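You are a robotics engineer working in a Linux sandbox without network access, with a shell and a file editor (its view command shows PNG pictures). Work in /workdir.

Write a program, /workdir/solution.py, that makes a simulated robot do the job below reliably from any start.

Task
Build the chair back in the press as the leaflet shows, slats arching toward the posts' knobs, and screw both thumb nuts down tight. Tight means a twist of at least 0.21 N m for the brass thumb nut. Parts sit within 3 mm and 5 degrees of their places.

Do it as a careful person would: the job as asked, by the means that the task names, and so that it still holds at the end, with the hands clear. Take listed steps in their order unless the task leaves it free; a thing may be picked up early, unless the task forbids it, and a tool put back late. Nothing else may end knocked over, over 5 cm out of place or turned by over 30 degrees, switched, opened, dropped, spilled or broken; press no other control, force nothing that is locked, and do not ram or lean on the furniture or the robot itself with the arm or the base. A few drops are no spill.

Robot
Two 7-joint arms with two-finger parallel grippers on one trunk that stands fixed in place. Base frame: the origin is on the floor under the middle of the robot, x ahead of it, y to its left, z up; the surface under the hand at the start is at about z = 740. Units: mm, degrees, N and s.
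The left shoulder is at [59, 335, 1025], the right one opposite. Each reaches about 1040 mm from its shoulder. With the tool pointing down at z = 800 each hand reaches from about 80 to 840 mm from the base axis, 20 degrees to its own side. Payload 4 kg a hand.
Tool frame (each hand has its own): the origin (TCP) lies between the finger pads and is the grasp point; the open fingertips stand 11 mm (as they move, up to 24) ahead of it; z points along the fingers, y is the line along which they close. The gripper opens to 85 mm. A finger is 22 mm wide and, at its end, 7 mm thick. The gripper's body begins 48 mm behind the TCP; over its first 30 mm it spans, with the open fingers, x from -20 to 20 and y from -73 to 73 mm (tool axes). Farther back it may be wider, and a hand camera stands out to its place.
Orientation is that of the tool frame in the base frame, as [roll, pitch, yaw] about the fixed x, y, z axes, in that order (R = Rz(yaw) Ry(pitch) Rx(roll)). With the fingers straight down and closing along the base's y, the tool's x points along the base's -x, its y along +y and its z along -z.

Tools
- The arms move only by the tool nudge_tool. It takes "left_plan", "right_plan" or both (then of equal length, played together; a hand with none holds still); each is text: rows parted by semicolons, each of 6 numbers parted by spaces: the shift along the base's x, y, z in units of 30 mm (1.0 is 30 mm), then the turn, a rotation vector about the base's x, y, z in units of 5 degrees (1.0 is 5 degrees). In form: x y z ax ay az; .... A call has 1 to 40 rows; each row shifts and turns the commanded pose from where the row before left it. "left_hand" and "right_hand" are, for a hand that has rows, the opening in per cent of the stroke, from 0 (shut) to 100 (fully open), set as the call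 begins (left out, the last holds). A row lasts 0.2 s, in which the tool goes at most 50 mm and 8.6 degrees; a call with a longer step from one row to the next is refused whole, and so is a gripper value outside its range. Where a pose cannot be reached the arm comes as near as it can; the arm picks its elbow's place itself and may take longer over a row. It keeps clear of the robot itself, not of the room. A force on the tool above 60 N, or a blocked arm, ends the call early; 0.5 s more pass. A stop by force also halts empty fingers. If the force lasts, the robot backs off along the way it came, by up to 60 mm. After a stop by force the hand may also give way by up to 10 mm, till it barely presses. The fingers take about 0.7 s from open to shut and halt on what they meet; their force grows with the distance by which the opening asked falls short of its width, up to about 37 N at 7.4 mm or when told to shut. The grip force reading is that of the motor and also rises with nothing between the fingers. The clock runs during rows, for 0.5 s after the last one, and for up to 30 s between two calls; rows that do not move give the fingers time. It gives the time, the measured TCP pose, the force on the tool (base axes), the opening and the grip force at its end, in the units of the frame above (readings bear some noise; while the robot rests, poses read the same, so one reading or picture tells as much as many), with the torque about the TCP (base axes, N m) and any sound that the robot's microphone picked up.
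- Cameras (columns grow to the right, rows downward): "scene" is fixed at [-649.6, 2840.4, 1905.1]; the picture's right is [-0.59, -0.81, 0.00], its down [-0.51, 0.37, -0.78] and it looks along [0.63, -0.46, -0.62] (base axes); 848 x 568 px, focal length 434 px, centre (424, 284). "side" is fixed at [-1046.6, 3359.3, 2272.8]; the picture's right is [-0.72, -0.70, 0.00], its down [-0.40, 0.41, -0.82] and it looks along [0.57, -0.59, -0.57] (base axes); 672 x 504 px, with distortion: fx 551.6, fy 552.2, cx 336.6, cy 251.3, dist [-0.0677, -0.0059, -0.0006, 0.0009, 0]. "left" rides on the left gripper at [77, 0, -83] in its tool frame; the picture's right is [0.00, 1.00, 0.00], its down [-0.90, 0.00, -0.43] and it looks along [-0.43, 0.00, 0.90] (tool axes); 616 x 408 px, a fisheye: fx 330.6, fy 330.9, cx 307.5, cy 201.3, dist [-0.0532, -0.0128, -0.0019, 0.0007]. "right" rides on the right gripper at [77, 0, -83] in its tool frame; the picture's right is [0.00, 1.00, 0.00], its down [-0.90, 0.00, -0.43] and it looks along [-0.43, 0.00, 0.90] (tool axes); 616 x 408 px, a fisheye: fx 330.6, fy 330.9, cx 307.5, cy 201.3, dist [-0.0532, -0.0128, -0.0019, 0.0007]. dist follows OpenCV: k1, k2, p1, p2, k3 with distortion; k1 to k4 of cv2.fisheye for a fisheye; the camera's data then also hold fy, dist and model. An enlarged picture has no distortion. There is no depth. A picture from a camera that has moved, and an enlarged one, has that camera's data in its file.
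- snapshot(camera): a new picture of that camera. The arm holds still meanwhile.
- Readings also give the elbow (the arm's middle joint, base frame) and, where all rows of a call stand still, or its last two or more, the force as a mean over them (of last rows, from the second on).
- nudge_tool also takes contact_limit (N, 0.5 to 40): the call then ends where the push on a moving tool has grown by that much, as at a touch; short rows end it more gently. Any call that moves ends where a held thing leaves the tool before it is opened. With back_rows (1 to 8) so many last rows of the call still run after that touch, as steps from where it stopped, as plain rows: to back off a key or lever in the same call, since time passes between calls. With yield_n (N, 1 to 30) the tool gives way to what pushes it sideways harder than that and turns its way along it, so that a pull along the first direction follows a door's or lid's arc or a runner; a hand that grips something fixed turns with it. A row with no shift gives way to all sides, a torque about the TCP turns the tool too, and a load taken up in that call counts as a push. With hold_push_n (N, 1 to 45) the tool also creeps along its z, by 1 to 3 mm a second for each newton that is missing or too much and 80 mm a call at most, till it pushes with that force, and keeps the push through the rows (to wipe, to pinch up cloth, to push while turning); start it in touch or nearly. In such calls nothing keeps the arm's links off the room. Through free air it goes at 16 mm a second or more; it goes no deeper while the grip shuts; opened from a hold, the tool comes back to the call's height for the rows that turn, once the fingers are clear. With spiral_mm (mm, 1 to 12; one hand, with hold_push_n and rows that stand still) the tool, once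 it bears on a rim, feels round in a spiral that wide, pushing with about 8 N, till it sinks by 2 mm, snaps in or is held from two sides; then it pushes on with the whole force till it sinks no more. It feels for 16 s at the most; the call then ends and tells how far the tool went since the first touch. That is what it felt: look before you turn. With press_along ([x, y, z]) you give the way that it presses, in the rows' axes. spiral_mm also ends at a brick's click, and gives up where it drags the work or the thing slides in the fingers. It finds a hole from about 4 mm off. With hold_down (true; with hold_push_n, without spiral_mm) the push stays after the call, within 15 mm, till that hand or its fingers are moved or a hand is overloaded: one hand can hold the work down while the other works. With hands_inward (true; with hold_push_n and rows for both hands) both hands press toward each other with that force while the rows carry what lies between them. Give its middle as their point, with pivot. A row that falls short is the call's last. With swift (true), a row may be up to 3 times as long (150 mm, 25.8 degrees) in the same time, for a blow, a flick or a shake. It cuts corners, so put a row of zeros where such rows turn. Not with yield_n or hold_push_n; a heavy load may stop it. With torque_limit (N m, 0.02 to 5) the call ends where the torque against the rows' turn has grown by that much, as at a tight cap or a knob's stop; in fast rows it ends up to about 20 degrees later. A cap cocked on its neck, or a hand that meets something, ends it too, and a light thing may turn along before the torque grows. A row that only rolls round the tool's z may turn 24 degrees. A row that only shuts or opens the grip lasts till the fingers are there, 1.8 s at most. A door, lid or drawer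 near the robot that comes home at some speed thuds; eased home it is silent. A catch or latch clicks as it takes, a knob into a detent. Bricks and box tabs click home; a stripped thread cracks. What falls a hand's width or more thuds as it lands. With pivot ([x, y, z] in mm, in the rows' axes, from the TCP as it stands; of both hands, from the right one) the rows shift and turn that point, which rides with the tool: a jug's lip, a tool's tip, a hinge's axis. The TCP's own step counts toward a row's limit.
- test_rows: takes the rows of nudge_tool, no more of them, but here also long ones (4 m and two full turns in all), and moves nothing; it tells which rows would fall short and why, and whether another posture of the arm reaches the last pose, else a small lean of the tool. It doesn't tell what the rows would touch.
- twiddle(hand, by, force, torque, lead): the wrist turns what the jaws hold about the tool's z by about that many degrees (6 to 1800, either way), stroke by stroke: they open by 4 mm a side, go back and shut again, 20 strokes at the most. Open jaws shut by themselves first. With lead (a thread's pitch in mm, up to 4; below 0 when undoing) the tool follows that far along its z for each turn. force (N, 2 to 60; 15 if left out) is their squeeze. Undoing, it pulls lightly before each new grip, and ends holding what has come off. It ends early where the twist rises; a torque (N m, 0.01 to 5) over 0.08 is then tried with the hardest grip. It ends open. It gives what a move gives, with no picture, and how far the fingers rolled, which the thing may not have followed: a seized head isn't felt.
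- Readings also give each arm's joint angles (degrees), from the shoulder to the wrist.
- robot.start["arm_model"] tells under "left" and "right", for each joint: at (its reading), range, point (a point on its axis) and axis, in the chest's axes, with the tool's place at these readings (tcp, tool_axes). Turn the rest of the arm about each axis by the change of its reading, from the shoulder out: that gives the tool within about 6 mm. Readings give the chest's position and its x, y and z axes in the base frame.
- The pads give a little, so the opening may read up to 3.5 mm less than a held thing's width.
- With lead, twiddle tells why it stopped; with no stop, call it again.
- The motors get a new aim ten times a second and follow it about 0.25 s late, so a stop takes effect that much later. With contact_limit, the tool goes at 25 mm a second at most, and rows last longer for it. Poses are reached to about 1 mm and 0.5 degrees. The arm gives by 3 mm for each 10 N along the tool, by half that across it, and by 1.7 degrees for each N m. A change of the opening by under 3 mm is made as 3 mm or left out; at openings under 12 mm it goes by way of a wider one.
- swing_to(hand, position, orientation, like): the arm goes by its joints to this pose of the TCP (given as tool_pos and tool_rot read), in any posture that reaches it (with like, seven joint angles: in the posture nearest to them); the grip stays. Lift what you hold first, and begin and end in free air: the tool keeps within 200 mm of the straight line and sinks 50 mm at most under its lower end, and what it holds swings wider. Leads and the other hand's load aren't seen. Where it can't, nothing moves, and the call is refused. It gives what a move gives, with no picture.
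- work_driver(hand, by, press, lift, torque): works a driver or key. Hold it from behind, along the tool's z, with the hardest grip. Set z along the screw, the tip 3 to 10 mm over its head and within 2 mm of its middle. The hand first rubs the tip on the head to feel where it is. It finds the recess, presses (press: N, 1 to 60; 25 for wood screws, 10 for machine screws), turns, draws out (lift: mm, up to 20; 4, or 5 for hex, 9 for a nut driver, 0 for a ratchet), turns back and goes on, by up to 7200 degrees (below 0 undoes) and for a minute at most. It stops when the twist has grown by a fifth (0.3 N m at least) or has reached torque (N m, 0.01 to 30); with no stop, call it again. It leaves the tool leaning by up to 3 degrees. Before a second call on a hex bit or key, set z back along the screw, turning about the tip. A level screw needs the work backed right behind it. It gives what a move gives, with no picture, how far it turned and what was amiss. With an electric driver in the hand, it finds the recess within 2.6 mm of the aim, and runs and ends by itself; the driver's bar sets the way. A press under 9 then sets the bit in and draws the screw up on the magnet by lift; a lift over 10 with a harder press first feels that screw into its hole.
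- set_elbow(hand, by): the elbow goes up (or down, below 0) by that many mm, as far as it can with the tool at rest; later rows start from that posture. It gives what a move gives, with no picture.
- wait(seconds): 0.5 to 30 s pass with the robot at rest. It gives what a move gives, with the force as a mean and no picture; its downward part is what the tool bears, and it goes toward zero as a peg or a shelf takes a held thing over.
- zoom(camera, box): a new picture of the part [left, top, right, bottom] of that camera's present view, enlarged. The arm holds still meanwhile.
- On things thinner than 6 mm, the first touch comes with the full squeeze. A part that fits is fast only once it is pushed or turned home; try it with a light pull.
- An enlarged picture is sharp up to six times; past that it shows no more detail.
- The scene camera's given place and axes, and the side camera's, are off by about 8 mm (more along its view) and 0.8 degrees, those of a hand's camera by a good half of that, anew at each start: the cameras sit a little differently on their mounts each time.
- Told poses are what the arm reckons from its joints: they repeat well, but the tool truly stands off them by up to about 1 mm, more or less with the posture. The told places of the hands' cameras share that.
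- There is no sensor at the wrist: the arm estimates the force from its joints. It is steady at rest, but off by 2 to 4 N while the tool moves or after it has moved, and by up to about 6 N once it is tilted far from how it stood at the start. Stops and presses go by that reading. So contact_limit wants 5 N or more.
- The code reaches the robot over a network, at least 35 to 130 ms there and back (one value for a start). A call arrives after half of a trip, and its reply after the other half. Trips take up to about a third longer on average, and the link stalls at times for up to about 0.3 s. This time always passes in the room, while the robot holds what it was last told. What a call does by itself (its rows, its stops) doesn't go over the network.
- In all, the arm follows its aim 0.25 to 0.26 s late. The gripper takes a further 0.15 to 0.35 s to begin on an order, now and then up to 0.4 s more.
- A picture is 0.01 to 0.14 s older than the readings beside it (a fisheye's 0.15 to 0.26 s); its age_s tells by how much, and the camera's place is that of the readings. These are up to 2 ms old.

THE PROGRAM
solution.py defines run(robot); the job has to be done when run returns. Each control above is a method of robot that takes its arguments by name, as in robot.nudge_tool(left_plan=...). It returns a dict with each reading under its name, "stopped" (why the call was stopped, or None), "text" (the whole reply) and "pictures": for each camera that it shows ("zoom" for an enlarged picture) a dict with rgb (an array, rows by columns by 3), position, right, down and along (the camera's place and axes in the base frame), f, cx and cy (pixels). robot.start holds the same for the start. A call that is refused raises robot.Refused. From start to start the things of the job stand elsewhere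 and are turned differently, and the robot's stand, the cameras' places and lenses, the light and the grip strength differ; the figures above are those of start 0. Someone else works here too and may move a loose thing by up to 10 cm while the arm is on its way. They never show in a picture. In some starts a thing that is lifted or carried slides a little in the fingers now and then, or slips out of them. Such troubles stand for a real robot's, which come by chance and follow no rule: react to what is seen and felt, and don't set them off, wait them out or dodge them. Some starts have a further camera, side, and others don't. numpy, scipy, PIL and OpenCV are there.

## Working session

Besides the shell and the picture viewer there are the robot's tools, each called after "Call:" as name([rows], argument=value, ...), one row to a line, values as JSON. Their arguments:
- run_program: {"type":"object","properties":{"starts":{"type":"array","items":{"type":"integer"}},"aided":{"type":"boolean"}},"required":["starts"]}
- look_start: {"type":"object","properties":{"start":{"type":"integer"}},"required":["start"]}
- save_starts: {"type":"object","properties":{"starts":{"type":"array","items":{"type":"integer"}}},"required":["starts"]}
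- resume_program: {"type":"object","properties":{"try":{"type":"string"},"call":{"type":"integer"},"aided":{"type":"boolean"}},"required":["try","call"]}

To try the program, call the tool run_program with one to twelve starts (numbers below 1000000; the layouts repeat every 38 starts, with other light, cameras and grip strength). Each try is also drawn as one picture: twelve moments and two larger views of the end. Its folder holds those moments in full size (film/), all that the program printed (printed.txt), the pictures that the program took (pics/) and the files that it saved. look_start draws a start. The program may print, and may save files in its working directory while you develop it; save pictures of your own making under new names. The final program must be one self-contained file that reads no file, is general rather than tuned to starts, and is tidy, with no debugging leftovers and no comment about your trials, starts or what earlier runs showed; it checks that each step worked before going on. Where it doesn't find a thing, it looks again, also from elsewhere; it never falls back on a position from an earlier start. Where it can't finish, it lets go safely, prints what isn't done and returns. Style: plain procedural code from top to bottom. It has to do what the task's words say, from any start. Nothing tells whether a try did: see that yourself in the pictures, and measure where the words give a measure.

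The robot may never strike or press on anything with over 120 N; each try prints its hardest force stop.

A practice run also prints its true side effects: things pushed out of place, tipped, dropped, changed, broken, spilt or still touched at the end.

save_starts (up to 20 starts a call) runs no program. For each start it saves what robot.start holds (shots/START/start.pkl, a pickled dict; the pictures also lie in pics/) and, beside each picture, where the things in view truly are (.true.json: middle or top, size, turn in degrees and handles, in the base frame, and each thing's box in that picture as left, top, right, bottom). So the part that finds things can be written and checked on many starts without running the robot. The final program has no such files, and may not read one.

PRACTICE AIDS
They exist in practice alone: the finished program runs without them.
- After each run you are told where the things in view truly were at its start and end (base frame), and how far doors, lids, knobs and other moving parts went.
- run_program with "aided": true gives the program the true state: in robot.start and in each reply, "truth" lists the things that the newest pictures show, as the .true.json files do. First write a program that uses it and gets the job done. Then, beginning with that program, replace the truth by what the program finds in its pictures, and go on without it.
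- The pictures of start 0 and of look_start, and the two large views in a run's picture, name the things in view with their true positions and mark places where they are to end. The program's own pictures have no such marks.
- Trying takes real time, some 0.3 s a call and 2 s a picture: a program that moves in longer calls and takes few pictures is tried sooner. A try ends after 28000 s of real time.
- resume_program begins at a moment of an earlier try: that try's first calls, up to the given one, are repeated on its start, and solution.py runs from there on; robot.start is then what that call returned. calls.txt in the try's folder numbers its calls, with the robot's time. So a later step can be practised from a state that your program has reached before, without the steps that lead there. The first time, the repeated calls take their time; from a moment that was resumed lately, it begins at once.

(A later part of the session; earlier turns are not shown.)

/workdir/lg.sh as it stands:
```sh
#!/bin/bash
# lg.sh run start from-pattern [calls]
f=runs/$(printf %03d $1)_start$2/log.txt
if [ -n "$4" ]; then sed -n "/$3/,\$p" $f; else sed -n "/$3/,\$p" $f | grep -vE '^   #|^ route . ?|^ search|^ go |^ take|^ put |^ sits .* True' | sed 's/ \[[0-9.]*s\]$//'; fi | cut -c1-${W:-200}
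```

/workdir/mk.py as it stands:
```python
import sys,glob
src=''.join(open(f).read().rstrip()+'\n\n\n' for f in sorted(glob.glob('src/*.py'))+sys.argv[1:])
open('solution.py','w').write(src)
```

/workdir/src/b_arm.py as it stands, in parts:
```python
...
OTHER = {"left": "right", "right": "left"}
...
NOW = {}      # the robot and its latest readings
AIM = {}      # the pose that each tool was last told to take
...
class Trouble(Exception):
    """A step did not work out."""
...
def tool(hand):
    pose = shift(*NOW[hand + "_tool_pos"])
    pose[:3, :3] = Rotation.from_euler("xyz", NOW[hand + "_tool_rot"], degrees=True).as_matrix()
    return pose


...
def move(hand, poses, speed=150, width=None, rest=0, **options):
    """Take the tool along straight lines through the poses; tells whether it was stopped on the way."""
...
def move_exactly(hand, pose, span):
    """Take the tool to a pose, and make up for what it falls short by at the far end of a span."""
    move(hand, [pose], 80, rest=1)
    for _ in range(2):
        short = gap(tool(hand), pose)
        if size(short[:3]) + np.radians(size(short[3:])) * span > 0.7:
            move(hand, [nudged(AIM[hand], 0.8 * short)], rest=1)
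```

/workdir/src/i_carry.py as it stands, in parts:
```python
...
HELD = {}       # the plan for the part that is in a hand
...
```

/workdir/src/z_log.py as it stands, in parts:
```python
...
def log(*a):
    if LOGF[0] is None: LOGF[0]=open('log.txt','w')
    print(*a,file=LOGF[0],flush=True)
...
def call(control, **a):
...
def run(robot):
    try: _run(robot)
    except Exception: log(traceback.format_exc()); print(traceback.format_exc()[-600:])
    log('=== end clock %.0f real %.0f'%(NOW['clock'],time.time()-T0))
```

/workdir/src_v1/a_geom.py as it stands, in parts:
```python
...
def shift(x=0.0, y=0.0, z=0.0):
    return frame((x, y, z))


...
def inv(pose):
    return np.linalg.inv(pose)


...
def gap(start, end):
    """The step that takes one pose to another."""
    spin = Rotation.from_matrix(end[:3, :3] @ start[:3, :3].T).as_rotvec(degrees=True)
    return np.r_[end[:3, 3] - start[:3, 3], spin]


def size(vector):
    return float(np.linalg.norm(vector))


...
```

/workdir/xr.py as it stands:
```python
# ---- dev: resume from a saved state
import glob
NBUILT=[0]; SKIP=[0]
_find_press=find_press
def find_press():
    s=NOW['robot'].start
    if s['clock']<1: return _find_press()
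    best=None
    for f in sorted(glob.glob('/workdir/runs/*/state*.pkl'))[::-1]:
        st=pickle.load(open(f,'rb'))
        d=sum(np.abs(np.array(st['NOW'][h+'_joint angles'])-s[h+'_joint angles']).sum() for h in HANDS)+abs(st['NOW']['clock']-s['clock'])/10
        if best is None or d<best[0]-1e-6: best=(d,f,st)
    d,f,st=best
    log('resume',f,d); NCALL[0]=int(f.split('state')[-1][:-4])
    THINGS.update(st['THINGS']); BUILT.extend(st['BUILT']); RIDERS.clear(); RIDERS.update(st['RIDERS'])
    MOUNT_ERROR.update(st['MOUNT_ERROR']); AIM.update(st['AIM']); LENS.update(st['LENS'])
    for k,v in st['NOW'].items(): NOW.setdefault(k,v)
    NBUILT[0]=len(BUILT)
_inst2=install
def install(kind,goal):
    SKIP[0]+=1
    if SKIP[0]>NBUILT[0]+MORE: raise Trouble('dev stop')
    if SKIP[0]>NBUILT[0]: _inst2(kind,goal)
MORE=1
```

```bash
cd /workdir && head -2 runs/032_start52/log.txt; W=400 ./lg.sh 32 52 '^--- ' 1 | grep -v ' fit' | sed 's/ J \[[^]]*\]//; s/ T \[[^]]*\]//' | head -90
```

```text
resume /workdir/runs/031_start52/state209.pkl 0.10999999999999802
 search  [0.0s]
--- (1.2, 0) spiral
   #231 294s nudge r [706.1, -23.8, 936.8] [179.7, -49.9, 90.1] F [-0.2, 1.2, 2.8] w 6.0  
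   #232 296s nudge r [706.3, -23.9, 930.1] [179.8, -49.9, 90.0] F [-0.3, 1.2, 2.8] w 6.0  
   #233 313s nudge r [704.8, -25.5, 928.1] [178.9, -50.6, 90.9] F [0.7, 0.7, 9.4] w 6.0 {'hold_push_n': 8, 'spiral_mm': 3, 'press_along': [0, 0, -1]} the right tool went since the first touch: [-2.0, -1.7, -1.6]
LOOK spiral [-0.1 -1.3 16.   0.2 -0.5  0.3] [706.0, -24.0, 865.0] -90.0 1
   #236 314s nudge r [702.8, -27.3, 930.1] [179.8, -50.1, 90.1] F [0.6, 0.3, 2.1] w 6.0  
--- (1.2, 0) circle
   #237 315s nudge r [705.7, -25.0, 929.7] [-179.4, -49.4, 89.5] F [1.1, 0.0, 1.4] w 6.0  
   #238 316s nudge r [705.6, -25.2, 928.2] [-179.8, -49.6, 89.8] F [0.4, 0.2, 8.5] w 6.0  
   #239 322s nudge r [705.2, -25.1, 928.1] [-179.6, -49.5, 89.7] F [1.4, 0.1, 5.7] w 6.0 {'hold_push_n': 5, 'press_along': [0, 0, -1]} 
LOOK circle [-0.6 -2.3 15.5 -1.1  0.6  0.1] [705.0, -25.0, 865.0] -90.0 1
   #242 323s nudge r [705.1, -25.4, 934.0] [-179.4, -49.3, 89.5] F [1.8, 0.0, 1.8] w 6.0  
--- (1.2, 0) yield
   #243 324s nudge r [706.7, -24.0, 933.7] [-179.6, -49.9, 89.6] F [2.0, 0.1, 2.0] w 6.0  
   #244 325s nudge r [707.3, -24.2, 928.1] [-179.7, -49.9, 89.7] F [1.7, 0.9, 3.7] w 6.0  
   #245 328s nudge r [706.6, -22.8, 927.2] [179.5, -51.4, 90.6] F [0.7, 0.3, 16.0] w 6.0 {'yield_n': 2} 
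LOOK yield [ 1.6 -0.  14.9 -1.   0.   0.2] [707.0, -22.0, 865.0] -90.0 1
   #248 328s nudge r [705.3, -23.7, 927.7] [-180.0, -51.0, 90.1] F [2.3, 1.2, 5.7] w 6.0  
--- (-1.2, 0) spiral
   #249 330s nudge r [703.1, -25.6, 927.4] [-179.7, -49.5, 89.7] F [1.3, 1.0, 5.2] w 6.0  
   #250 331s nudge r [703.5, -24.9, 926.8] [180.0, -49.6, 90.0] F [0.6, 0.6, 11.5] w 6.0  
   #251 348s nudge r [703.3, -23.1, 924.7] [-179.4, -49.5, 90.1] F [1.6, 1.3, 9.4] w 6.0 {'hold_push_n': 8, 'spiral_mm': 3, 'press_along': [0, 0, -1]} the right tool went since the first touch: [-0.1, 1.7, -2.0]
LOOK spiral [-2.6 -3.4 13.6 -4.3  0.5  0.6] [703.0, -26.0, 865.0] -89.0 4
   #254 349s nudge r [702.5, -24.1, 930.6] [-179.3, -49.1, 89.6] F [1.3, 0.5, 1.2] w 6.0  
--- (-1.2, 0) circle
   #255 350s nudge r [703.7, -25.5, 931.1] [-179.6, -49.6, 89.2] F [1.8, 0.6, 1.6] w 6.0  
   #256 351s nudge r [703.8, -25.4, 925.2] [-179.8, -49.6, 89.4] F [1.8, 0.7, 3.3] w 6.0  
   #257 356s nudge r [703.3, -24.9, 925.0] [179.9, -49.6, 89.6] F [1.3, 1.2, 4.9] w 6.0 {'hold_push_n': 5, 'press_along': [0, 0, -1]} 
LOOK circle [-1.9 -5.6 13.3 -4.5  0.1 -0.5] [703.0, -28.0, 865.0] -90.0 5
   #260 358s nudge r [703.1, -25.2, 935.7] [179.9, -49.5, 89.6] F [1.4, 0.7, 0.5] w 6.0  
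--- (-1.2, 0) yield
   #261 359s nudge r [703.9, -24.1, 935.7] [179.5, -50.4, 90.4] F [2.2, 1.1, 1.2] w 6.0  
   #262 360s nudge r [704.1, -24.1, 928.4] [179.5, -50.3, 90.4] F [0.7, 0.6, 1.4] w 6.0  
   #263 362s nudge r [704.3, -22.2, 924.3] [179.4, -50.9, 90.7] F [-0.4, 1.5, 11.5] w 6.0 {'yield_n': 2} 
LOOK yield [-0.8 -2.8 12.3 -4.7  0.   0. ] [704.0, -25.0, 865.0] -90.0 5
   #266 364s nudge r [703.9, -23.7, 928.2] [179.5, -50.2, 90.5] F [1.6, 0.8, 1.8] w 6.0  
--- (0.8, 1.5) spiral
   #267 365s nudge r [705.6, -24.4, 928.5] [-179.9, -49.3, 89.5] F [1.9, -0.3, 1.5] w 6.0  
   #268 366s nudge r [705.4, -24.0, 924.6] [-179.7, -49.4, 89.4] F [0.5, 0.0, 4.2] w 6.0  
   #269 383s nudge r [706.0, -21.7, 922.1] [-179.7, -49.8, 89.2] F [-0.7, 1.3, 10.7] w 6.0 {'hold_push_n': 8, 'spiral_mm': 3, 'press_along': [0, 0, -1]} the right tool went since the first touch: [0.2, 2.3, -2.6]
LOOK spiral [ 0.3 -5.4 12.6 -8.6  0.9 -0.9] [705.0, -27.0, 865.0] -91.0 8
   #272 384s nudge r [706.7, -23.6, 930.6] [179.9, -49.1, 90.0] F [0.3, 1.8, 1.6] w 6.0  
--- (0.8, 1.5) circle
   #273 385s nudge r [706.8, -23.9, 930.3] [179.7, -49.7, 90.6] F [0.1, 1.7, 2.0] w 6.0  
   #274 386s nudge r [706.4, -24.7, 923.6] [179.7, -49.5, 90.6] F [0.5, 1.5, 3.3] w 6.0  
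   #275 392s nudge r [706.1, -24.7, 923.4] [179.7, -49.8, 90.6] F [0.0, 2.3, 5.5] w 6.0 {'hold_push_n': 5, 'press_along': [0, 0, -1]} 
LOOK circle [ 0.6 -8.2 14.5 -7.8  0.3  0.1] [706.0, -30.0, 867.0] -90.0 8
   #278 393s nudge r [706.1, -24.1, 935.0] [179.7, -49.6, 90.7] F [0.4, 1.9, 1.3] w 6.0  
--- (0.8, 1.5) yield
   #279 394s nudge r [706.6, -21.9, 936.0] [179.7, -49.7, 90.2] F [0.3, 1.1, 1.3] w 6.0  
   #280 395s nudge r [706.7, -21.9, 929.0] [179.7, -49.7, 90.1] F [-0.3, 0.8, 1.2] w 6.0  
   #281 398s nudge r [707.9, -20.6, 922.9] [-178.9, -50.7, 88.2] F [0.9, 1.9, 9.3] w 6.0 {'yield_n': 2} 
LOOK yield [ 1.8 -4.9 14.2 -8.7  0.9 -1. ] [707.0, -27.0, 867.0] -91.0 9
   #284 399s nudge r [706.8, -21.5, 929.1] [-178.1, -50.1, 87.7] F [0.7, 1.4, 0.7] w 6.0  
--- (-1.5, -1.5) spiral
   #285 400s nudge r [702.7, -27.0, 929.5] [-179.6, -49.4, 89.7] F [0.4, 2.0, 1.2] w 6.0  
   #286 401s nudge r [702.3, -26.5, 922.7] [-179.6, -49.5, 89.7] F [0.5, 1.7, 1.5] w 6.0  
   #287 419s nudge r [703.6, -23.4, 920.3] [-179.8, -49.7, 88.8] F [-0.8, 0.8, 9.1] w 6.0 {'hold_push_n': 8, 'spiral_mm': 3, 'press_along': [0, 0, -1]} the right tool went since the first touch: [0.9, 2.7, -2.1]
LOOK spiral [ -1.8  -9.4  14.1 -11.    0.5  -1.4] [703.0, -31.0, 866.0] -91.0 11
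   #290 420s nudge r [704.1, -26.3, 930.5] [-179.5, -49.2, 89.4] F [-0.9, 0.0, 0.6] w 6.0  
--- (-1.5, -1.5) circle
   #291 421s nudge r [703.9, -28.6, 930.2] [-179.7, -49.7, 90.6] F [-0.5, 0.2, 1.3] w 6.0  
   #292 422s nudge r [704.5, -28.9, 923.6] [-179.7, -49.7, 90.6] F [0.8, 0.5, 2.0] w 6.0  
   #293 428s nudge r [704.1, -28.2, 920.9] [-179.7, -49.8, 90.6] F [0.6, 1.5, 5.1] w 6.0 {'hold_push_n': 5, 'press_along': [0, 0, -1]} 
LOOK circle [ -1.4 -14.9  13.9 -11.3   0.3   0.6] [704.0, -37.0, 867.0] -89.0 11
   #296 429s nudge r [704.6, -28.8, 936.2] [-179.7, -49.6, 90.6] F [0.8, 1.1, 1.2] w 6.0  
--- (-1.5, -1.5) yield
   #297 430s nudge r [704.2, -25.6, 936.2] [179.7, -50.0, 90.3] F [0.6, 1.4, 1.5] w 6.0  
   #298 431s nudge r [704.2, -25.5, 929.4] [179.7, -50.0, 90.3] F [0.0, 1.0, 1.6] w 6.0  
   #299 434s nudge r [704.1, -23.8, 920.5] [179.3, -49.5, 90.7] F [-0.5, 3.1, 8.8] w 6.0 {'yield_n': 2} 
LOOK yield [ -0.9 -10.8  13.2 -11.7  -0.2  -0.1] [704.0, -32.0, 867.0] -90.0 12
   #302 435s nudge r [703.7, -25.1, 930.9] [179.8, -49.1, 90.3] F [-0.1, 2.7, 1.0] w 6.0  
   #303 436s nudge r [704.7, -25.3, 931.3] [-179.7, -49.7, 89.5] F [0.4, 1.8, 2.0] w 6.0  
Traceback (most recent call last):
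  File "solution.py", line 1799, in run
    try: _run(robot)
         ~~~~^^^^^^^
  File "solution.py", line 1711, in run
    install(kind, goal)
    ~~~~~~~^^^^^^^^^^^^
  File "solution.py", line 1826, in install
    if SKIP[0]>NBUILT[0]: _inst2(kind,goal)
                          ~~~~~~^^^^^^^^^^^
  File "solution.py", line 1795, in install
    return _install(kind,goal)
  File "solution.py", line 1570, in install
    return put()
  File "solution.py", line 1776, in wrap
    try: r=fn(*a,**k)
           ~~^^^^^^^^
```

```bash
cd /workdir && W=300 ./lg.sh 32 52 'resume' 1 | sed 's/ J \[[^]]*\]//; s/ T \[[^]]*\]//' | head -32 | tail -22
```

```text
   #213 271s swing r [649.8, 160.3, 998.7] [170.0, -47.7, 102.2] F [1.9, -0.2, 2.9] w 21.9  
   #214 273s swing r [509.6, 300.0, 927.9] [-180.0, -50.1, 91.3] F [1.5, -0.3, 2.3] w 21.9  
   #215 274s nudge r [510.0, 299.9, 928.1] [-180.0, -50.1, 91.2] F [1.5, -0.2, 2.3] w 21.9  
 go right [5.6s]
   #216 274s nudge r [510.0, 299.9, 928.2] [-180.0, -50.1, 91.2] F [1.5, -0.1, 2.3] w 21.9 {'right_hand': 25.88} 
  fit1 still_there rack r sure 0.58 ev 132 moved [-0.1 -0.   0.   0.   0.  -0. ] -> (507.7 393.2 740.0 y-88.8 t0.0) true rack d[ -0.3   0.2 -11. ] y-89.0 t0 [0.1s]
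  fit2 still_there slat 1 r sure 0.62 ev 84 moved [ 0.1  0.   0.   0.   0.  -0.1] -> (508.6 360.4 818.0 y-88.9 t0.0) true slat d[-0.3  0.1  0. ] y-89.0 t0 [0.0s]
   #218 276s nudge r [509.0, 318.7, 912.2] [-179.9, -50.1, 91.2] F [0.9, -0.3, 2.2] w 21.9  
   #219 277s nudge r [509.2, 318.7, 912.2] [-180.0, -50.1, 91.2] F [0.8, -0.3, 2.2] w 21.9  
   #220 279s nudge r [508.4, 353.2, 882.5] [-179.8, -50.0, 90.8] F [2.3, 0.3, 1.2] w 21.9 {'contact_limit': 10} 
   #221 281s nudge r [508.7, 353.0, 882.8] [-179.9, -50.0, 90.8] F [2.2, 0.2, 1.3] w 6.0 {'right_hand': 0.0} 
   #222 282s nudge r [508.1, 352.8, 932.6] [-179.9, -50.0, 90.8] F [1.6, 1.5, 2.4] w 6.0  
 take  [11.9s]
 route right 2 [0.2s]
   #223 286s swing r [616.3, 11.2, 1105.6] [-167.8, -54.9, 84.7] F [0.9, 1.4, 1.8] w 6.0  
   #224 287s swing r [702.9, -23.0, 963.3] [-179.9, -50.0, 89.7] F [0.2, 1.3, 1.8] w 6.0  
   #225 288s nudge r [702.5, -23.0, 963.1] [-179.7, -50.0, 89.6] F [0.2, 1.5, 1.6] w 6.0  
 go right [4.6s]
 route left 1 [0.0s]
   #226 291s swing l [461.3, 50.1, 928.3] [-164.4, -10.0, -88.6] F [0.5, -0.8, -0.3] w 85.2  
   #227 292s nudge l [461.4, 50.8, 928.4] [-164.4, -10.1, -88.6] F [0.5, -0.6, -0.5] w 85.2  
 look_at left True cost 0.1 [2.9s]
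```

```bash
cd /workdir && W=300 ./lg.sh 32 52 '#227' 1 | sed 's/ J \[[^]]*\]//; s/ T \[[^]]*\]//' | head -12; python3 fv.py 32:52:3 32:52:4 32:52:5
```

```text
   #227 292s nudge l [461.4, 50.8, 928.4] [-164.4, -10.1, -88.6] F [0.5, -0.6, -0.5] w 85.2  
 look_at left True cost 0.1 [2.9s]
  fit3 bearings slat 1 r sure 0.29 ev 2 moved [ 2.3 -0.   0.   0.   0.   0. ] -> (705.0 -15.7 782.0 y0.0 t0.0)  [0.0s]
  fit4 bearings slat 1 l sure 0.43 ev 15 moved [ 0.9 -1.9  0.2  0.   0.   0. ] -> (702.2 -5.9 782.2 y0.0 t0.0)  [0.0s]
  fit5 measure_hold slat 1 rl sure 0.73 ev 106 moved [-0.5  1.1  1.  -0.   0.1 -0.2] -> (701.8 -14.8 899.2 y-90.4 t0.3) true slat d[-0.2  0.9  1.2] y-90.0 t0 [0.1s]
   #230 293s nudge r [705.2, -23.6, 936.7] [179.7, -49.9, 90.1] F [-0.1, 1.4, 3.2] w 6.0  
--- (1.2, 0) spiral
   #231 294s nudge r [706.1, -23.8, 936.8] [179.7, -49.9, 90.1] F [-0.2, 1.2, 2.8] w 6.0  
   #232 296s nudge r [706.3, -23.9, 930.1] [179.8, -49.9, 90.0] F [-0.3, 1.2, 2.8] w 6.0  
   #233 313s nudge r [704.8, -25.5, 928.1] [178.9, -50.6, 90.9] F [0.7, 0.7, 9.4] w 6.0 {'hold_push_n': 8, 'spiral_mm': 3, 'press_along': [0, 0, -1]} the right tool went since the first touch: [-2.0, -1.7, -1.6]
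  fit6 measure_hold slat 1 rl sure 0.57 ev 129 moved [-0.2 -0.4  2.8 -0.4  0.1  0.2] -> (704.9 -17.0 867.0 y-89.9 t0.5) true slat d[-1.1  0.7  2. ] y-90.0 t1 [0.1s]
LOOK spiral [-0.1 -1.3 16.   0.2 -0.5  0.3] [706.0, -24.0, 865.0] -90.0 1
```

View /workdir/v/a.png

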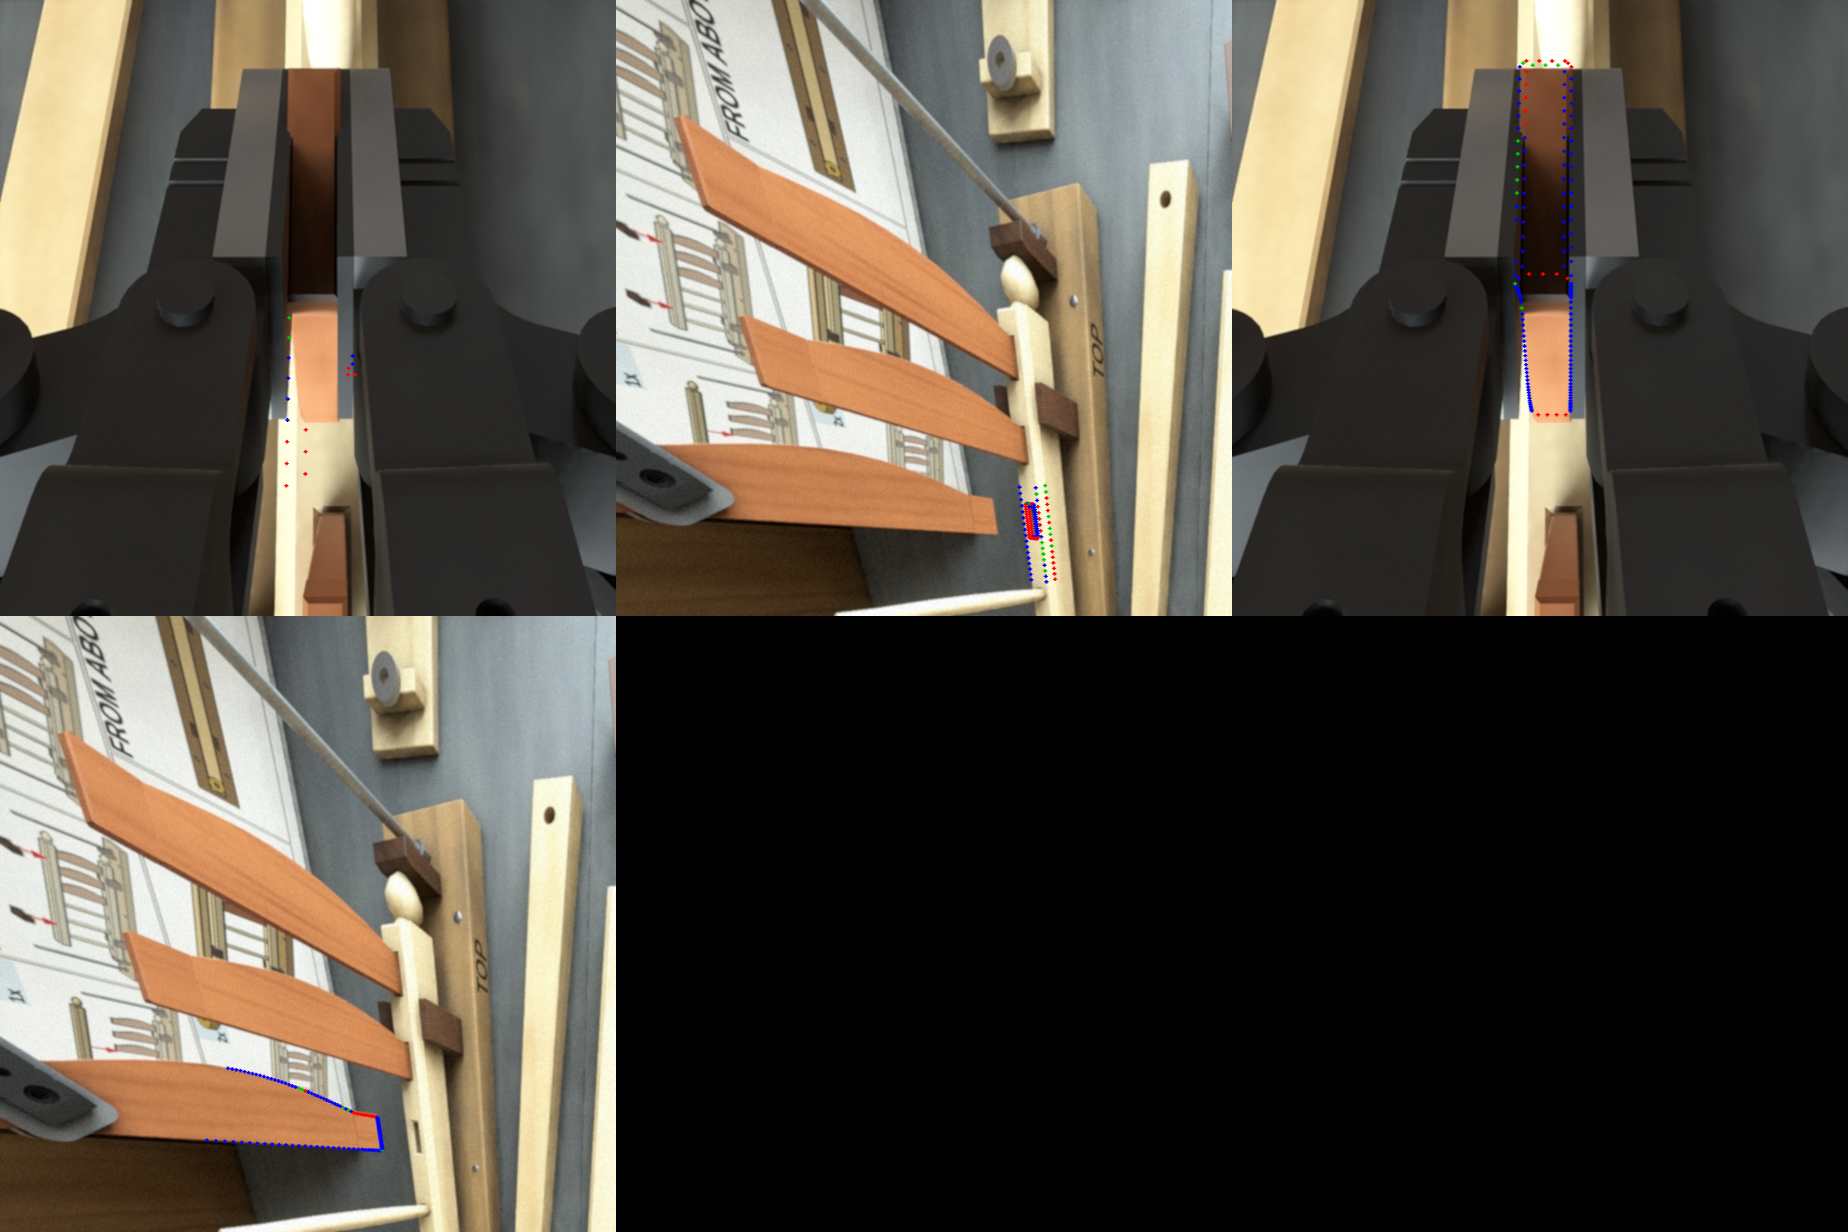

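```bash
cd /workdir && python3 - <<'EOF'
import re,glob,numpy as np
rows={}
for f in sorted(glob.glob('runs/031_*/log.txt')):
    prev=None
    for l in open(f):
        m=re.match(r'\s+fit\d+ bearings (\w+).* ([rl]+) sure ([\d.]+) ev (-?\w+) moved \[(.*?)\]',l)
        if m:
            own = prev is None or not prev
            v=np.array(m[5].split(),float)
            rows.setdefault((m[1],'own' if own else 'obs'),[]).append([float(m[3]),float(m[4]),*v[:3]])
            prev=True
        elif 'measure_hold' in l: prev=False
np.set_printoptions(precision=2,suppress=True,linewidth=200)
for k,r in rows.items():
    r=np.array(r); r=r[np.isfinite(r[:,1])]
    for lo,hi in ((-99,8),(8,20),(20,9999)):
        s=r[(r[:,1]>=lo)&(r[:,1]<hi)]
        if len(s): print(k,(lo,hi),len(s),'sure',s[:,0].mean().round(2),'mean',s[:,2:].mean(0),'sd',s[:,2:].std(0),'max',np.abs(s[:,2:]).max(0))
EOF
cat > x2.py <<'EOF'
_b=bearings
def bearings(hand,name,pose,point):
    r=_b(hand,name,pose,point)
    return (np.eye(4),r[1]) if hand==HELD['hand'] else r
def lower(goal, eyes, force):
    hand, name = HELD["hand"], HELD["name"]
    top=AIM[hand]
    def look(tag):
        call('snapshot',camera=OTHER[hand])
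        t=[t for t in NOW['truth'] if 'slat' in t['name']]; t=min(t,key=lambda t:size(np.array(t['centre'])-goal[:3,3]))
        log('LOOK',tag,t['centre'],t['yaw'],t['tilt'])
    DOWN=dict(press_along=[0,0,-1])
    for off in ((1.0,0),(-1.0,0),(1.6,1.0),(-1.6,-1.0)):
      for mode in ('helix','zig','circle','straight'):
        log('---',off,mode)
        start=shift(*off)@top
        move(hand,[start,shift(z=-6)@start],25,rest=1)
        look('before')
        a=AIM[hand]
        if mode=='helix':
            n=36
            move(hand,[shift(r*np.cos(k*np.pi/3),r*np.sin(k*np.pi/3),-7*(k+1)/n)@a for k,r in enumerate(np.minimum(1.5,0.4*np.minimum(np.arange(n)+1,np.arange(n)[::-1])))],contact_limit=10)
        elif mode=='zig':
            n=36
            move(hand,[shift(r*np.cos(k*np.pi/2),0,-7*(k+1)/n)@a for k,r in enumerate(np.minimum(2,0.5*np.minimum(np.arange(n)+1,np.arange(n)[::-1])))],contact_limit=10)
        elif mode=='circle':
            move(hand,[shift(r*np.cos(k*np.pi/4),r*np.sin(k*np.pi/4))@a for k,r in enumerate(np.r_[np.linspace(0,2.5,24),np.linspace(2.5,0,8)])],hold_push_n=4,**DOWN)
        else:
            move(hand,[shift(z=-7)@a],10,rest=1,contact_limit=8)
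        look(mode)
        AIM[hand]=tool(hand)
        move(hand,[shift(z=top[2,3]-AIM[hand][2,3])@AIM[hand],top],50)
    raise Trouble('done')
def put_back(): raise SystemExit
EOF
sed -i 's/except Exception: log(traceback.format_exc()); print(traceback.format_exc()\[-600:\])/except SystemExit: pass\n    except Exception: log(traceback.format_exc()); print(traceback.format_exc()[-600:])/' src/z_log.py
python3 mk.py xr.py x2.py
```

```text
('post', 'own') (8, 20) 1 sure 0.62 mean [ 0.  -1.4 -0.1] sd [0. 0. 0.] max [0.  1.4 0.1]
('post', 'own') (20, 9999) 29 sure 0.56 mean [0.4  0.33 0.  ] sd [0.9  0.83 0.22] max [2.5 2.  0.6]
('post', 'obs') (20, 9999) 30 sure 0.6 mean [-0.    0.14  0.14] sd [1.3  1.38 0.49] max [4.1 3.6 1. ]
('rung', 'own') (8, 20) 1 sure 0.73 mean [2.6 0.9 0. ] sd [0. 0. 0.] max [2.6 0.9 0. ]
('rung', 'own') (20, 9999) 36 sure 0.8 mean [0.6  0.38 0.09] sd [1.18 1.2  0.05] max [2.8 2.6 0.2]
('rung', 'obs') (-99, 8) 1 sure 0.4 mean [1.  1.7 0.2] sd [0. 0. 0.] max [1.  1.7 0.2]
('rung', 'obs') (8, 20) 11 sure 0.55 mean [0.68 0.13 0.08] sd [0.45 1.1  0.19] max [1.4 2.7 0.4]
('rung', 'obs') (20, 9999) 25 sure 0.73 mean [-0.48 -0.01  0.06] sd [0.83 0.91 0.12] max [1.8 1.9 0.3]
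('slat', 'own') (-99, 8) 3 sure 0.45 mean [ 0.37 -0.37  0.  ] sd [0.24 0.52 0.  ] max [0.7 1.1 0. ]
('slat', 'own') (8, 20) 6 sure 0.51 mean [ 0.73 -0.23  0.02] sd [0.56 0.34 0.04] max [1.3 0.9 0.1]
('slat', 'own') (20, 9999) 43 sure 0.64 mean [0.82 1.01 0.05] sd [1.05 1.25 0.05] max [2.5 3.2 0.1]
('slat', 'obs') (-99, 8) 3 sure 0.5 mean [ 0.73 -1.47 -0.03] sd [0.09 0.05 0.09] max [0.8 1.5 0.1]
('slat', 'obs') (8, 20) 7 sure 0.53 mean [-0.2  -0.33  0.13] sd [0.82 1.47 0.22] max [1.5 2.2 0.4]
('slat', 'obs') (20, 9999) 42 sure 0.63 mean [ 0.12 -0.48  0.15] sd [0.93 1.19 0.12] max [2.1 3.3 0.5]
('saddle', 'own') (-99, 8) 1 sure 0.5 mean [-0.5  0.   0. ] sd [0. 0. 0.] max [0.5 0.  0. ]
('saddle', 'own') (20, 9999) 18 sure 0.67 mean [ 0.28 -0.16  0.11] sd [0.45 0.84 0.14] max [1.  2.  0.6]
('bar', 'own') (8, 20) 3 sure 0.55 mean [-0.57  0.8  -0.07] sd [0.09 0.92 0.09] max [0.7 2.1 0.2]
('bar', 'own') (20, 9999) 2 sure 0.68 mean [0.35 0.7  0.05] sd [0.35 0.4  0.05] max [0.7 1.1 0.1]
('bar', 'obs') (20, 9999) 9 sure 0.58 mean [-0.88  0.01  0.11] sd [1.43 0.86 0.55] max [2.8 1.5 1.3]
('washer', 'own') (8, 20) 14 sure 0.72 mean [-0.01  0.01  0.  ] sd [0.57 0.53 0.  ] max [1.  1.2 0. ]
('nut', 'own') (-99, 8) 2 sure 0.53 mean [-0.35 -0.9   0.  ] sd [0.05 0.7  0.  ] max [0.4 1.6 0. ]
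('nut', 'own') (8, 20) 16 sure 0.71 mean [-0.02  0.06  0.  ] sd [0.54 0.48 0.  ] max [1.2 0.8 0. ]
```

Call:
resume_program(try="031_start52", call=209, aided=true)

```text
start 52: the program ran to its end; ended at 437 s after 102 calls; force stops 0; side effects: lb slat is still touched; picture: runs/033_start52/film.png
truly, at the start (base frame, mm): ash chair post middle [463.0, 65.0, 754.0], turned -84.0 degrees; ash chair post middle [533.0, -20.0, 754.0], turned -91.0 degrees; short oak rung middle [453.0, 425.0, 818.0], turned -89.0 degrees; short oak rung middle [508.0, 426.0, 818.0], turned -89.0 degrees; short oak rung middle [563.0, 428.0, 818.0], turned -89.0 degrees; arched cherry slat middle [454.0, 353.0, 818.0], turned -89.0 degrees; arched cherry slat middle [509.0, 354.0, 818.0], turned -89.0 degrees; arched cherry slat middle [564.0, 356.0, 818.0], turned -89.0 degrees; walnut saddle block middle [530.0, -277.0, 752.0], turned -170.0 degrees; walnut saddle block middle [632.0, -413.0, 752.0], turned 71.0 degrees; press bar middle [611.0, 0.0, 750.0], turned -95.0 degrees; steel washer middle [726.0, -335.0, 756.0], turned -97.0 degrees; steel washer middle [718.0, -405.0, 756.0], turned -97.0 degrees; brass thumb nut middle [474.0, -257.0, 747.0], turned 79.0 degrees; brass thumb nut middle [444.0, -355.0, 747.0], turned -71.0 degrees
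truly, at the end (base frame, mm): ash chair post middle [703.0, 3.0, 782.0], turned -90.0 degrees; ash chair post middle [533.0, -20.0, 754.0], turned -91.0 degrees; short oak rung middle [703.0, 50.0, 851.0], turned -105.0 degrees; short oak rung middle [703.0, 170.0, 851.0], turned -150.0 degrees; short oak rung middle [703.0, 110.0, 851.0], turned -135.0 degrees; arched cherry slat middle [703.0, -81.0, 851.0], turned -90.0 degrees; arched cherry slat middle [703.0, -20.0, 874.0], turned -90.0 degrees; arched cherry slat middle [703.0, -141.0, 851.0], turned -90.0 degrees; walnut saddle block middle [530.0, -277.0, 752.0], turned -170.0 degrees; walnut saddle block middle [632.0, -413.0, 752.0], turned 71.0 degrees; press bar middle [611.0, 0.0, 750.0], turned -95.0 degrees; steel washer middle [726.0, -335.0, 756.0], turned -97.0 degrees; steel washer middle [718.0, -405.0, 756.0], turned -97.0 degrees; brass thumb nut middle [474.0, -257.0, 747.0], turned 79.0 degrees; leaflet middle [952.0, -213.0, 873.0], turned -88.0 degrees; parts block middle [508.0, 393.0, 751.0], turned -89.0 degrees
```

```bash
cd /workdir && W=170 ./lg.sh 33 52 '^--- ' 1 | grep -E '^---|LOOK|contact|hold_push' | sed 's/ J \[[^]]*\]//; s/ T \[[^]]*\]//; s/{.*}//' | head -90
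```

```text
--- (1.0, 0) helix
LOOK before [704.0, -22.0, 867.0] -90.0 0
   #234 304s nudge r [703.3, -22.9, 924.5] [179.5, -49.9, 90.3] F [0.2, 0.0, 2.3] w 6.0  
LOOK helix [703.0, -22.0, 860.0] -90.0 0
--- (1.0, 0) zig
LOOK before [704.0, -22.0, 868.0] -91.0 0
   #239 316s nudge r [703.4, -23.2, 926.5] [179.5, -49.9, 89.8] F [-0.3, -0.3, 1.8] w 6.0  
LOOK zig [703.0, -22.0, 862.0] -91.0 0
--- (1.0, 0) circle
LOOK before [704.0, -21.0, 867.0] -90.0 1
   #244 326s nudge r [703.1, -22.9, 925.2] [179.3, -50.1, 90.3] F [0.2, 0.1, 2.3] w 6.0 {'hold_push_n': 4, 'press_alo
LOOK circle [703.0, -21.0, 861.0] -90.0 0
--- (1.0, 0) straight
LOOK before [704.0, -21.0, 868.0] -90.0 0
   #249 330s nudge r [703.8, -22.7, 927.6] [179.3, -50.3, 90.3] F [-0.7, 0.1, 4.6] w 6.0  
LOOK straight [704.0, -21.0, 863.0] -90.0 0
--- (-1.0, 0) helix
LOOK before [702.0, -22.0, 866.0] -90.0 1
   #254 341s nudge r [701.5, -23.9, 922.8] [179.1, -49.5, 90.4] F [2.3, 1.2, 1.8] w 6.0  
LOOK helix [702.0, -22.0, 858.0] -90.0 1
--- (-1.0, 0) zig
LOOK before [702.0, -21.0, 868.0] -90.0 1
   #259 352s nudge r [701.7, -22.9, 927.4] [179.4, -50.1, 90.1] F [1.7, 1.2, 5.7] w 6.0  
LOOK zig [702.0, -21.0, 863.0] -90.0 0
--- (-1.0, 0) circle
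LOOK before [702.0, -21.0, 865.0] -90.0 0
   #264 361s nudge r [701.2, -23.1, 919.4] [179.4, -50.0, 90.1] F [1.4, 0.1, 2.3] w 6.0 {'hold_push_n': 4, 'press_a
LOOK circle [702.0, -21.0, 855.0] -90.0 1
--- (-1.0, 0) straight
LOOK before [702.0, -21.0, 868.0] -90.0 1
   #269 366s nudge r [701.7, -22.6, 925.2] [179.5, -49.9, 90.0] F [0.4, -0.2, 2.5] w 6.0  
LOOK straight [702.0, -21.0, 861.0] -90.0 1
--- (1.6, 1.0) helix
LOOK before [705.0, -21.0, 868.0] -90.0 1
   #274 376s nudge r [703.6, -22.6, 925.5] [179.5, -50.0, 90.1] F [0.0, 1.6, 1.7] w 6.0  
LOOK helix [703.0, -21.0, 861.0] -90.0 0
--- (1.6, 1.0) zig
LOOK before [705.0, -20.0, 867.0] -90.0 0
   #279 387s nudge r [704.4, -22.0, 924.9] [179.5, -49.9, 90.1] F [-0.7, 1.4, 2.7] w 6.0  
LOOK zig [704.0, -21.0, 860.0] -90.0 1
--- (1.6, 1.0) circle
LOOK before [704.0, -21.0, 867.0] -90.0 0
   #284 396s nudge r [703.4, -22.5, 915.5] [179.3, -50.0, 90.2] F [-0.9, 2.0, 1.5] w 6.0 {'hold_push_n': 4, 'press_
LOOK circle [703.0, -21.0, 851.0] -90.0 0
--- (1.6, 1.0) straight
LOOK before [705.0, -20.0, 867.0] -90.0 1
   #289 401s nudge r [704.9, -21.6, 929.4] [178.7, -50.0, 90.7] F [-0.7, 0.5, 7.6] w 6.0  
LOOK straight [705.0, -20.0, 865.0] -90.0 1
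--- (-1.6, -1.0) helix
LOOK before [701.0, -23.0, 865.0] -90.0 0
   #294 411s nudge r [700.5, -24.3, 920.3] [179.5, -50.0, 90.1] F [1.3, 1.4, 1.8] w 6.0  
LOOK helix [702.0, -22.0, 856.0] -90.0 1
--- (-1.6, -1.0) zig
LOOK before [702.0, -22.0, 867.0] -90.0 1
   #299 422s nudge r [701.2, -23.8, 925.1] [179.6, -50.0, 90.1] F [1.3, 0.1, 1.9] w 6.0  
LOOK zig [702.0, -22.0, 860.0] -90.0 1
--- (-1.6, -1.0) circle
LOOK before [701.0, -23.0, 867.0] -90.0 1
   #304 432s nudge r [700.4, -24.3, 919.8] [178.9, -49.8, 90.5] F [0.4, 1.5, 1.7] w 6.0 {'hold_push_n': 4, 'press_
LOOK circle [702.0, -22.0, 855.0] -90.0 1
--- (-1.6, -1.0) straight
LOOK before [701.0, -22.0, 868.0] -90.0 1
   #309 436s nudge r [701.3, -24.3, 925.3] [179.5, -50.0, 90.0] F [1.0, 1.1, 2.2] w 6.0  
LOOK straight [702.0, -22.0, 860.0] -90.0 1
```

```bash
cd /workdir && for f in runs/02[4-9]_*/log.txt runs/03[01]_*/log.txt; do s=$(awk '/^=== post/{n++} n==2' $f | awk '/^=== saddle/{exit} /sits post/' | sed 's/ sits post . //; s/\] \[.*/]/; s/  */ /g' | tr '\n' ' '); [ -n "$s" ] && echo "${f:5:12} $s"; done | cut -c1-330; grep -H '^=== post' runs/031_*/log.txt | awk '{print $1,$5}' | sed 's/runs.//; s/.log.txt:===//' | tr '\n' ' '
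```

```text
028_start0/l True [-0.1 -0.3 0.1 -0.1 0.2 0. ] True [ 0.5 -0.3 0.1 -0. 0. -0. ] 
028_start5/l True [ 0.2 -0.1 0.4 0.3 -0.1 -0. ] True [0.2 0.8 0.3 0.3 0.2 0.1] 
028_start8/l True [ 0.2 0.3 -0.4 0.2 0.3 0.3] True [-0.1 0.3 -0.4 0.2 0.1 0.2] 
030_start0/l True [ 0.4 -0. -0.1 -0.2 0.2 0.1] True [-0.1 -1.2 -0.2 -0.2 -0. -0.1] 
030_start11/ True [ 0.5 -0.5 0.4 0.3 -0.2 0.2] True [-0.2 -0.7 0.4 0.2 -0. 0.2] 
030_start5/l True [-0.8 0.8 0.3 0. 0. 0. ] True [ 0. -0.6 0.2 0.1 0.2 -0. ] 
030_start8/l False [ 0.4 1.6 15.3 -4.8 -0.1 0.2] True [ 0.4 0. 0.8 -0.5 -0.3 -0.2] False [-0.3 0. 1.1 -0.5 0.1 -0.2] True [-0.3 0.3 0. -0.3 0.3 -0.2] True [-0.3 0.2 -0.1 -0.3 0.2 -0.2] 
031_start41/ False [ 0.8 -0. 8.1 -2.8 -0.4 0.5] False [ 2.2 0.3 7.9 -2.8 -0.6 0.6] False [ 3.3 0.8 7.9 -2.8 -0.7 0.6] True [-0.1 -0.4 0.3 0.1 -0.2 -0.3] True [-0.2 -0.9 0.2 0.1 0. -0.1] 
031_start44/ True [-0.7 0.2 0.4 0.3 -0.1 -0. ] True [-0.5 0.1 0.5 0.3 -0. -0. ] 
031_start47/ False [ 1. 2.6 13.2 -4.4 -0.7 0.5] False [ 2.1 2.3 13.6 -4.8 -0.7 0.5] False [ 2.8 2. 13.8 -4.8 -0.9 0.5] False [ 2.9 1.4 13.5 0. -0.7 -0.2] False [ 3.5 1.9 13.6 0.1 -1. -0.3] False [ 4.2 1.2 13.4 0.1 -1. -0.2] False [ 2.2 0.2 7.6 3.1 -0.7 -0.4] False [ 1.9 -0.2 7.2 3.4 -0.8 -0.4] False [ 2.7 -0.2 7.1 3.4 -0.8 -0.4]
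031_start48/ False [ 0.7 0.1 8. -2.2 -0.1 -0.1] False [ 1.1 -0.2 7.9 -2.2 -0.3 -0.1] False [ 1.6 -0.7 7.8 -2.3 -0.3 -0.1] True [ 0.1 -0.2 0.1 0.2 -0.2 0.4] True [ 0.1 -0.3 0.2 0.2 0.1 0.3] 
031_start50/ True [ 0.2 -0.8 -0.3 0. -0.1 -0.1] True [ 0.3 -0. 0.2 -0.1 0.3 0.2] 
031_start51/ True [ 0.1 -0.3 -0.4 0. -0.1 -0.1] True [ 0.4 -0.3 -0.4 0. 0. -0.1] 
031_start54/ True [-0.8 0.2 0.9 0.3 -0. -0.4] True [-0.5 -0.2 1. 0.3 -0.1 -0.2] 
031_start56/ False [ 1.3 -0.5 10.9 3.1 -0.7 -0.5] False [ 2.2 -0.8 10.8 3.4 -0.9 -0.6] False [ 1.9 -0.3 8.6 3. -0.8 -0.4] False [ 1.3 -0.1 8.2 3.1 -0.3 -0.2] False [ 1.2 -0.2 8.1 3.1 -0.3 -0.1] False [ 1.4 0.1 8.2 3.1 -0.3 -0.2] True [-0.6 -0.4 0.2 -0. -0. 0.1] True [0.2 1.1 0.2 0.1 0.1 0.1] 
031_start58/ False [ 3.4 -0.1 12. 3.6 -0.2 -0. ] False [ 3.6 -0.5 11.9 3.7 -0.2 -0.2] False [ 3.9 -0.8 11.6 3.8 0. -0.3] True [ 0. -0.4 0.8 0.3 -0.1 -0.5] True [-0.2 -0.3 0.8 0.3 0.1 -0.3] 
031_start41 39 031_start41 255 031_start42 42 031_start44 71 031_start44 273 031_start45 41 031_start47 39 031_start47 263 031_start48 42 031_start48 284 031_start50 38 031_start50 245 031_start51 39 031_start51 277 031_start52 38 031_start54 39 031_start54 254 031_start56 41 031_start56 262 031_start58 39 031_start58 236 
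```

```bash
cd /workdir && for f in runs/03[01]_*/log.txt; do echo "${f:5:12} $(awk '/^===/{printf " |%s", substr($2,1,2)} /^ sits/{ if ($0 ~ /False/) printf " X"; else printf " ."}  /raised/{printf "!"}' $f)"; done; grep -h 'sits.*False' runs/03[01]_*/log.txt | grep -v 'post\|slat' | cut -c1-100
```

```text
030_start0/l  |po . . |ru . . |ru . . |ru . . |sl X . . |sl . . |sl . . |po . . |sa . . |sa . . |ba . . |wa . . |wa . . |nu . . |nu . . |en
030_start11/  |po . . |ru . . |ru . . |ru . . |sl . . |sl . . |sl . . |po . . |sa . . |sa . . |ba X . . |wa . . |wa . . |nu!! . .!! |en
030_start5/l  |po . . |ru . . |ru . . |ru . . |sl X X X . . |sl X X . . |sl . . |po . . |sa . . |sa . . |ba . . |wa . . |wa . . |nu . . |nu . . |en
030_start8/l  |po . . |ru . . |ru . . |ru . . |sl . . |sl . . |sl X . . |po X . X! . . |sa . . |sa!! . . |ba . . |wa . . |wa . . |nu X . . |nu . . |en
031_start41/  |po . . |ru . . |ru . . |ru . . |sl X . . |sl X . . |sl . . |po X X X . . |sa . . |sa . . |ba . . |wa . . |wa . . |nu . . |nu . . |en
031_start42/  |po . . |ru! . . |ru . . |ru!!!!!!!! |en
031_start44/  |po . . |ru . . |ru . . |ru . . |sl . . |sl . . |sl . . |po . . |sa . . |sa . . |ba!!! . . |wa . . |wa . . |nu . . |nu X . . |en
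031_start45/  |po . . |ru . . |ru . . |ru . . |sl X X X X!!!!!!! |en
031_start47/  |po . . |ru . . |ru . . |ru . . |sl X X . . |sl . . |sl X . . |po X X X X X X X X X X X X! . . |sa . . |sa . . |ba!! . . |wa . . |wa . . |nu . . |nu X . . |en
031_start48/  |po!! . . |ru . . |ru . . |ru . . |sl X . . |sl X . . |sl . . |po X X X . . |sa . . |sa . . |ba . . |wa . . |wa . . |nu . . |nu X . .! |en
031_start50/  |po . . |ru . . |ru . . |ru . . |sl X . . |sl . . |sl . . |po . . |sa . . |sa!! X X X X!!! |en
031_start51/  |po . . |ru . . |ru . . |ru . . |sl X . . |sl . . |sl X X . . |po . . |sa . . |sa . . |ba X . . |wa . . |wa . . |nu . . |nu X . . |en
031_start52/  |po . . |ru . . |ru . . |ru . . |sl . . |sl . . |sl X X X X!!!!!!! |en
031_start54/  |po . . |ru . . |ru . . |ru . . |sl X X . . |sl . . |sl . . |po . . |sa . . |sa . . |ba . . |wa . . |wa . . |nu . . |nu . . |en
031_start56/  |po . . |ru . . |ru . . |ru . . |sl X . . |sl . . |sl X . . |po X X X X X X . . |sa . . |sa . . |ba . . |wa . . |wa . . |nu . . |nu . . |en
031_start58/  |po . . |ru . . |ru X . . |ru . . |sl . . |sl . . |sl . . |po X X X . . |sa!!!!!!! |en
 sits bar False [ 0.6 -0.1  1.7  0.3 -0.1  0. ] [0.0s]
 sits nut 0 False [-0.2  0.7 11.4 -0.1 -0.1  0.1] [0.0s]
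 sits nut 1 False [ 1.1 -0.5 12.1 -0.4  1.2 -0.3] [0.0s]
 sits nut 1 False [ 0.2 -0.1 10.7 -0.1 -0.6 -0.3] [0.0s]
 sits nut 1 False [-0.3  0.4 10.6  0.   0.1 -0. ] [0.0s]
 sits saddle 1 False [ 0.5  0.2 10.5  0.7 -0.1  0.1] [0.0s]
 sits saddle 1 False [ 1.2  0.4 10.1 -0.1 -0.5 -0. ] [0.0s]
 sits saddle 1 False [ 1.7 -0.1  9.8 -0.3 -0.6 -0.3] [0.0s]
 sits saddle 1 False [ 2.1  0.5  9.8 -0.2 -0.8 -0.2] [0.0s]
 sits bar False [-0.2  0.6 41.4  0.3 -0.1  0.1] [0.0s]
 sits nut 0 False [ 2.5  0.1 11.   0.6 -2.2 -0. ] [0.0s]
 sits rung 1 False [ 0.1  1.1 -8.6 -0.5 -1.6  0. ] [0.0s]
```

```bash
cd /workdir && cat > x2.py <<'EOF'
def lower(goal, eyes, force):
    hand, name = HELD["hand"], HELD["name"]
    top=shift(z=-13)@goal@shift(0,0,0)
    top=shift(z=20)@goal@inv(HELD['held'])
    def look(tag):
        call('snapshot',camera=OTHER[hand])
        t=[t for t in NOW['truth'] if 'post' in t['name']]; t=min(t,key=lambda t:size(np.array(t['centre'])-goal[:3,3]))
        g=gap(goal,tool(hand)@HELD['held'])
        return '%s %s y%s t%s kin %s F%.1f T%s'%(tag,t['centre'],t['yaw'],t['tilt'],g.round(1),NOW[hand+'_force'][2],NOW[hand+'_ft_torque'][0])
    def helix(a,depth,radius,n):
        return move(hand,[shift(r*np.cos(k*np.pi/3),r*np.sin(k*np.pi/3),-depth*(k+1)/n)@a for k,r in enumerate(np.minimum(radius,0.4*np.minimum(np.arange(n)+1,np.arange(n)[::-1])))],contact_limit=8)
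    for off in ((0,0),(1.0,0),(-1.0,0),(1.8,0),(-1.8,0),(0,1.6),(0,-1.6)):
      for mode in ('straight','h0.7','late1.5'):
        start=shift(*off)@top
        move_exactly(hand,start,200)
        b=look('')
        a=AIM[hand]
        if mode=='h0.7':
            move(hand,[shift(z=-4)@a],25); s=helix(AIM[hand],9,0.7,36)
        elif mode=='late1.5':
            move(hand,[shift(z=-7.5)@a],15); s=helix(AIM[hand],5.5,1.5,30)
        else:
            s=move(hand,[shift(z=-13)@a],15,rest=1,contact_limit=8)
        log('LOOK',off,mode,b[:36],'->',look('stop' if s else ''))
        move(hand,[shift(z=top[2,3]-AIM[hand][2,3])@AIM[hand]],30)
    raise Trouble('done')
def put_back(): raise SystemExit
EOF
python3 mk.py xr.py x2.py
```

```text
(no output)
```

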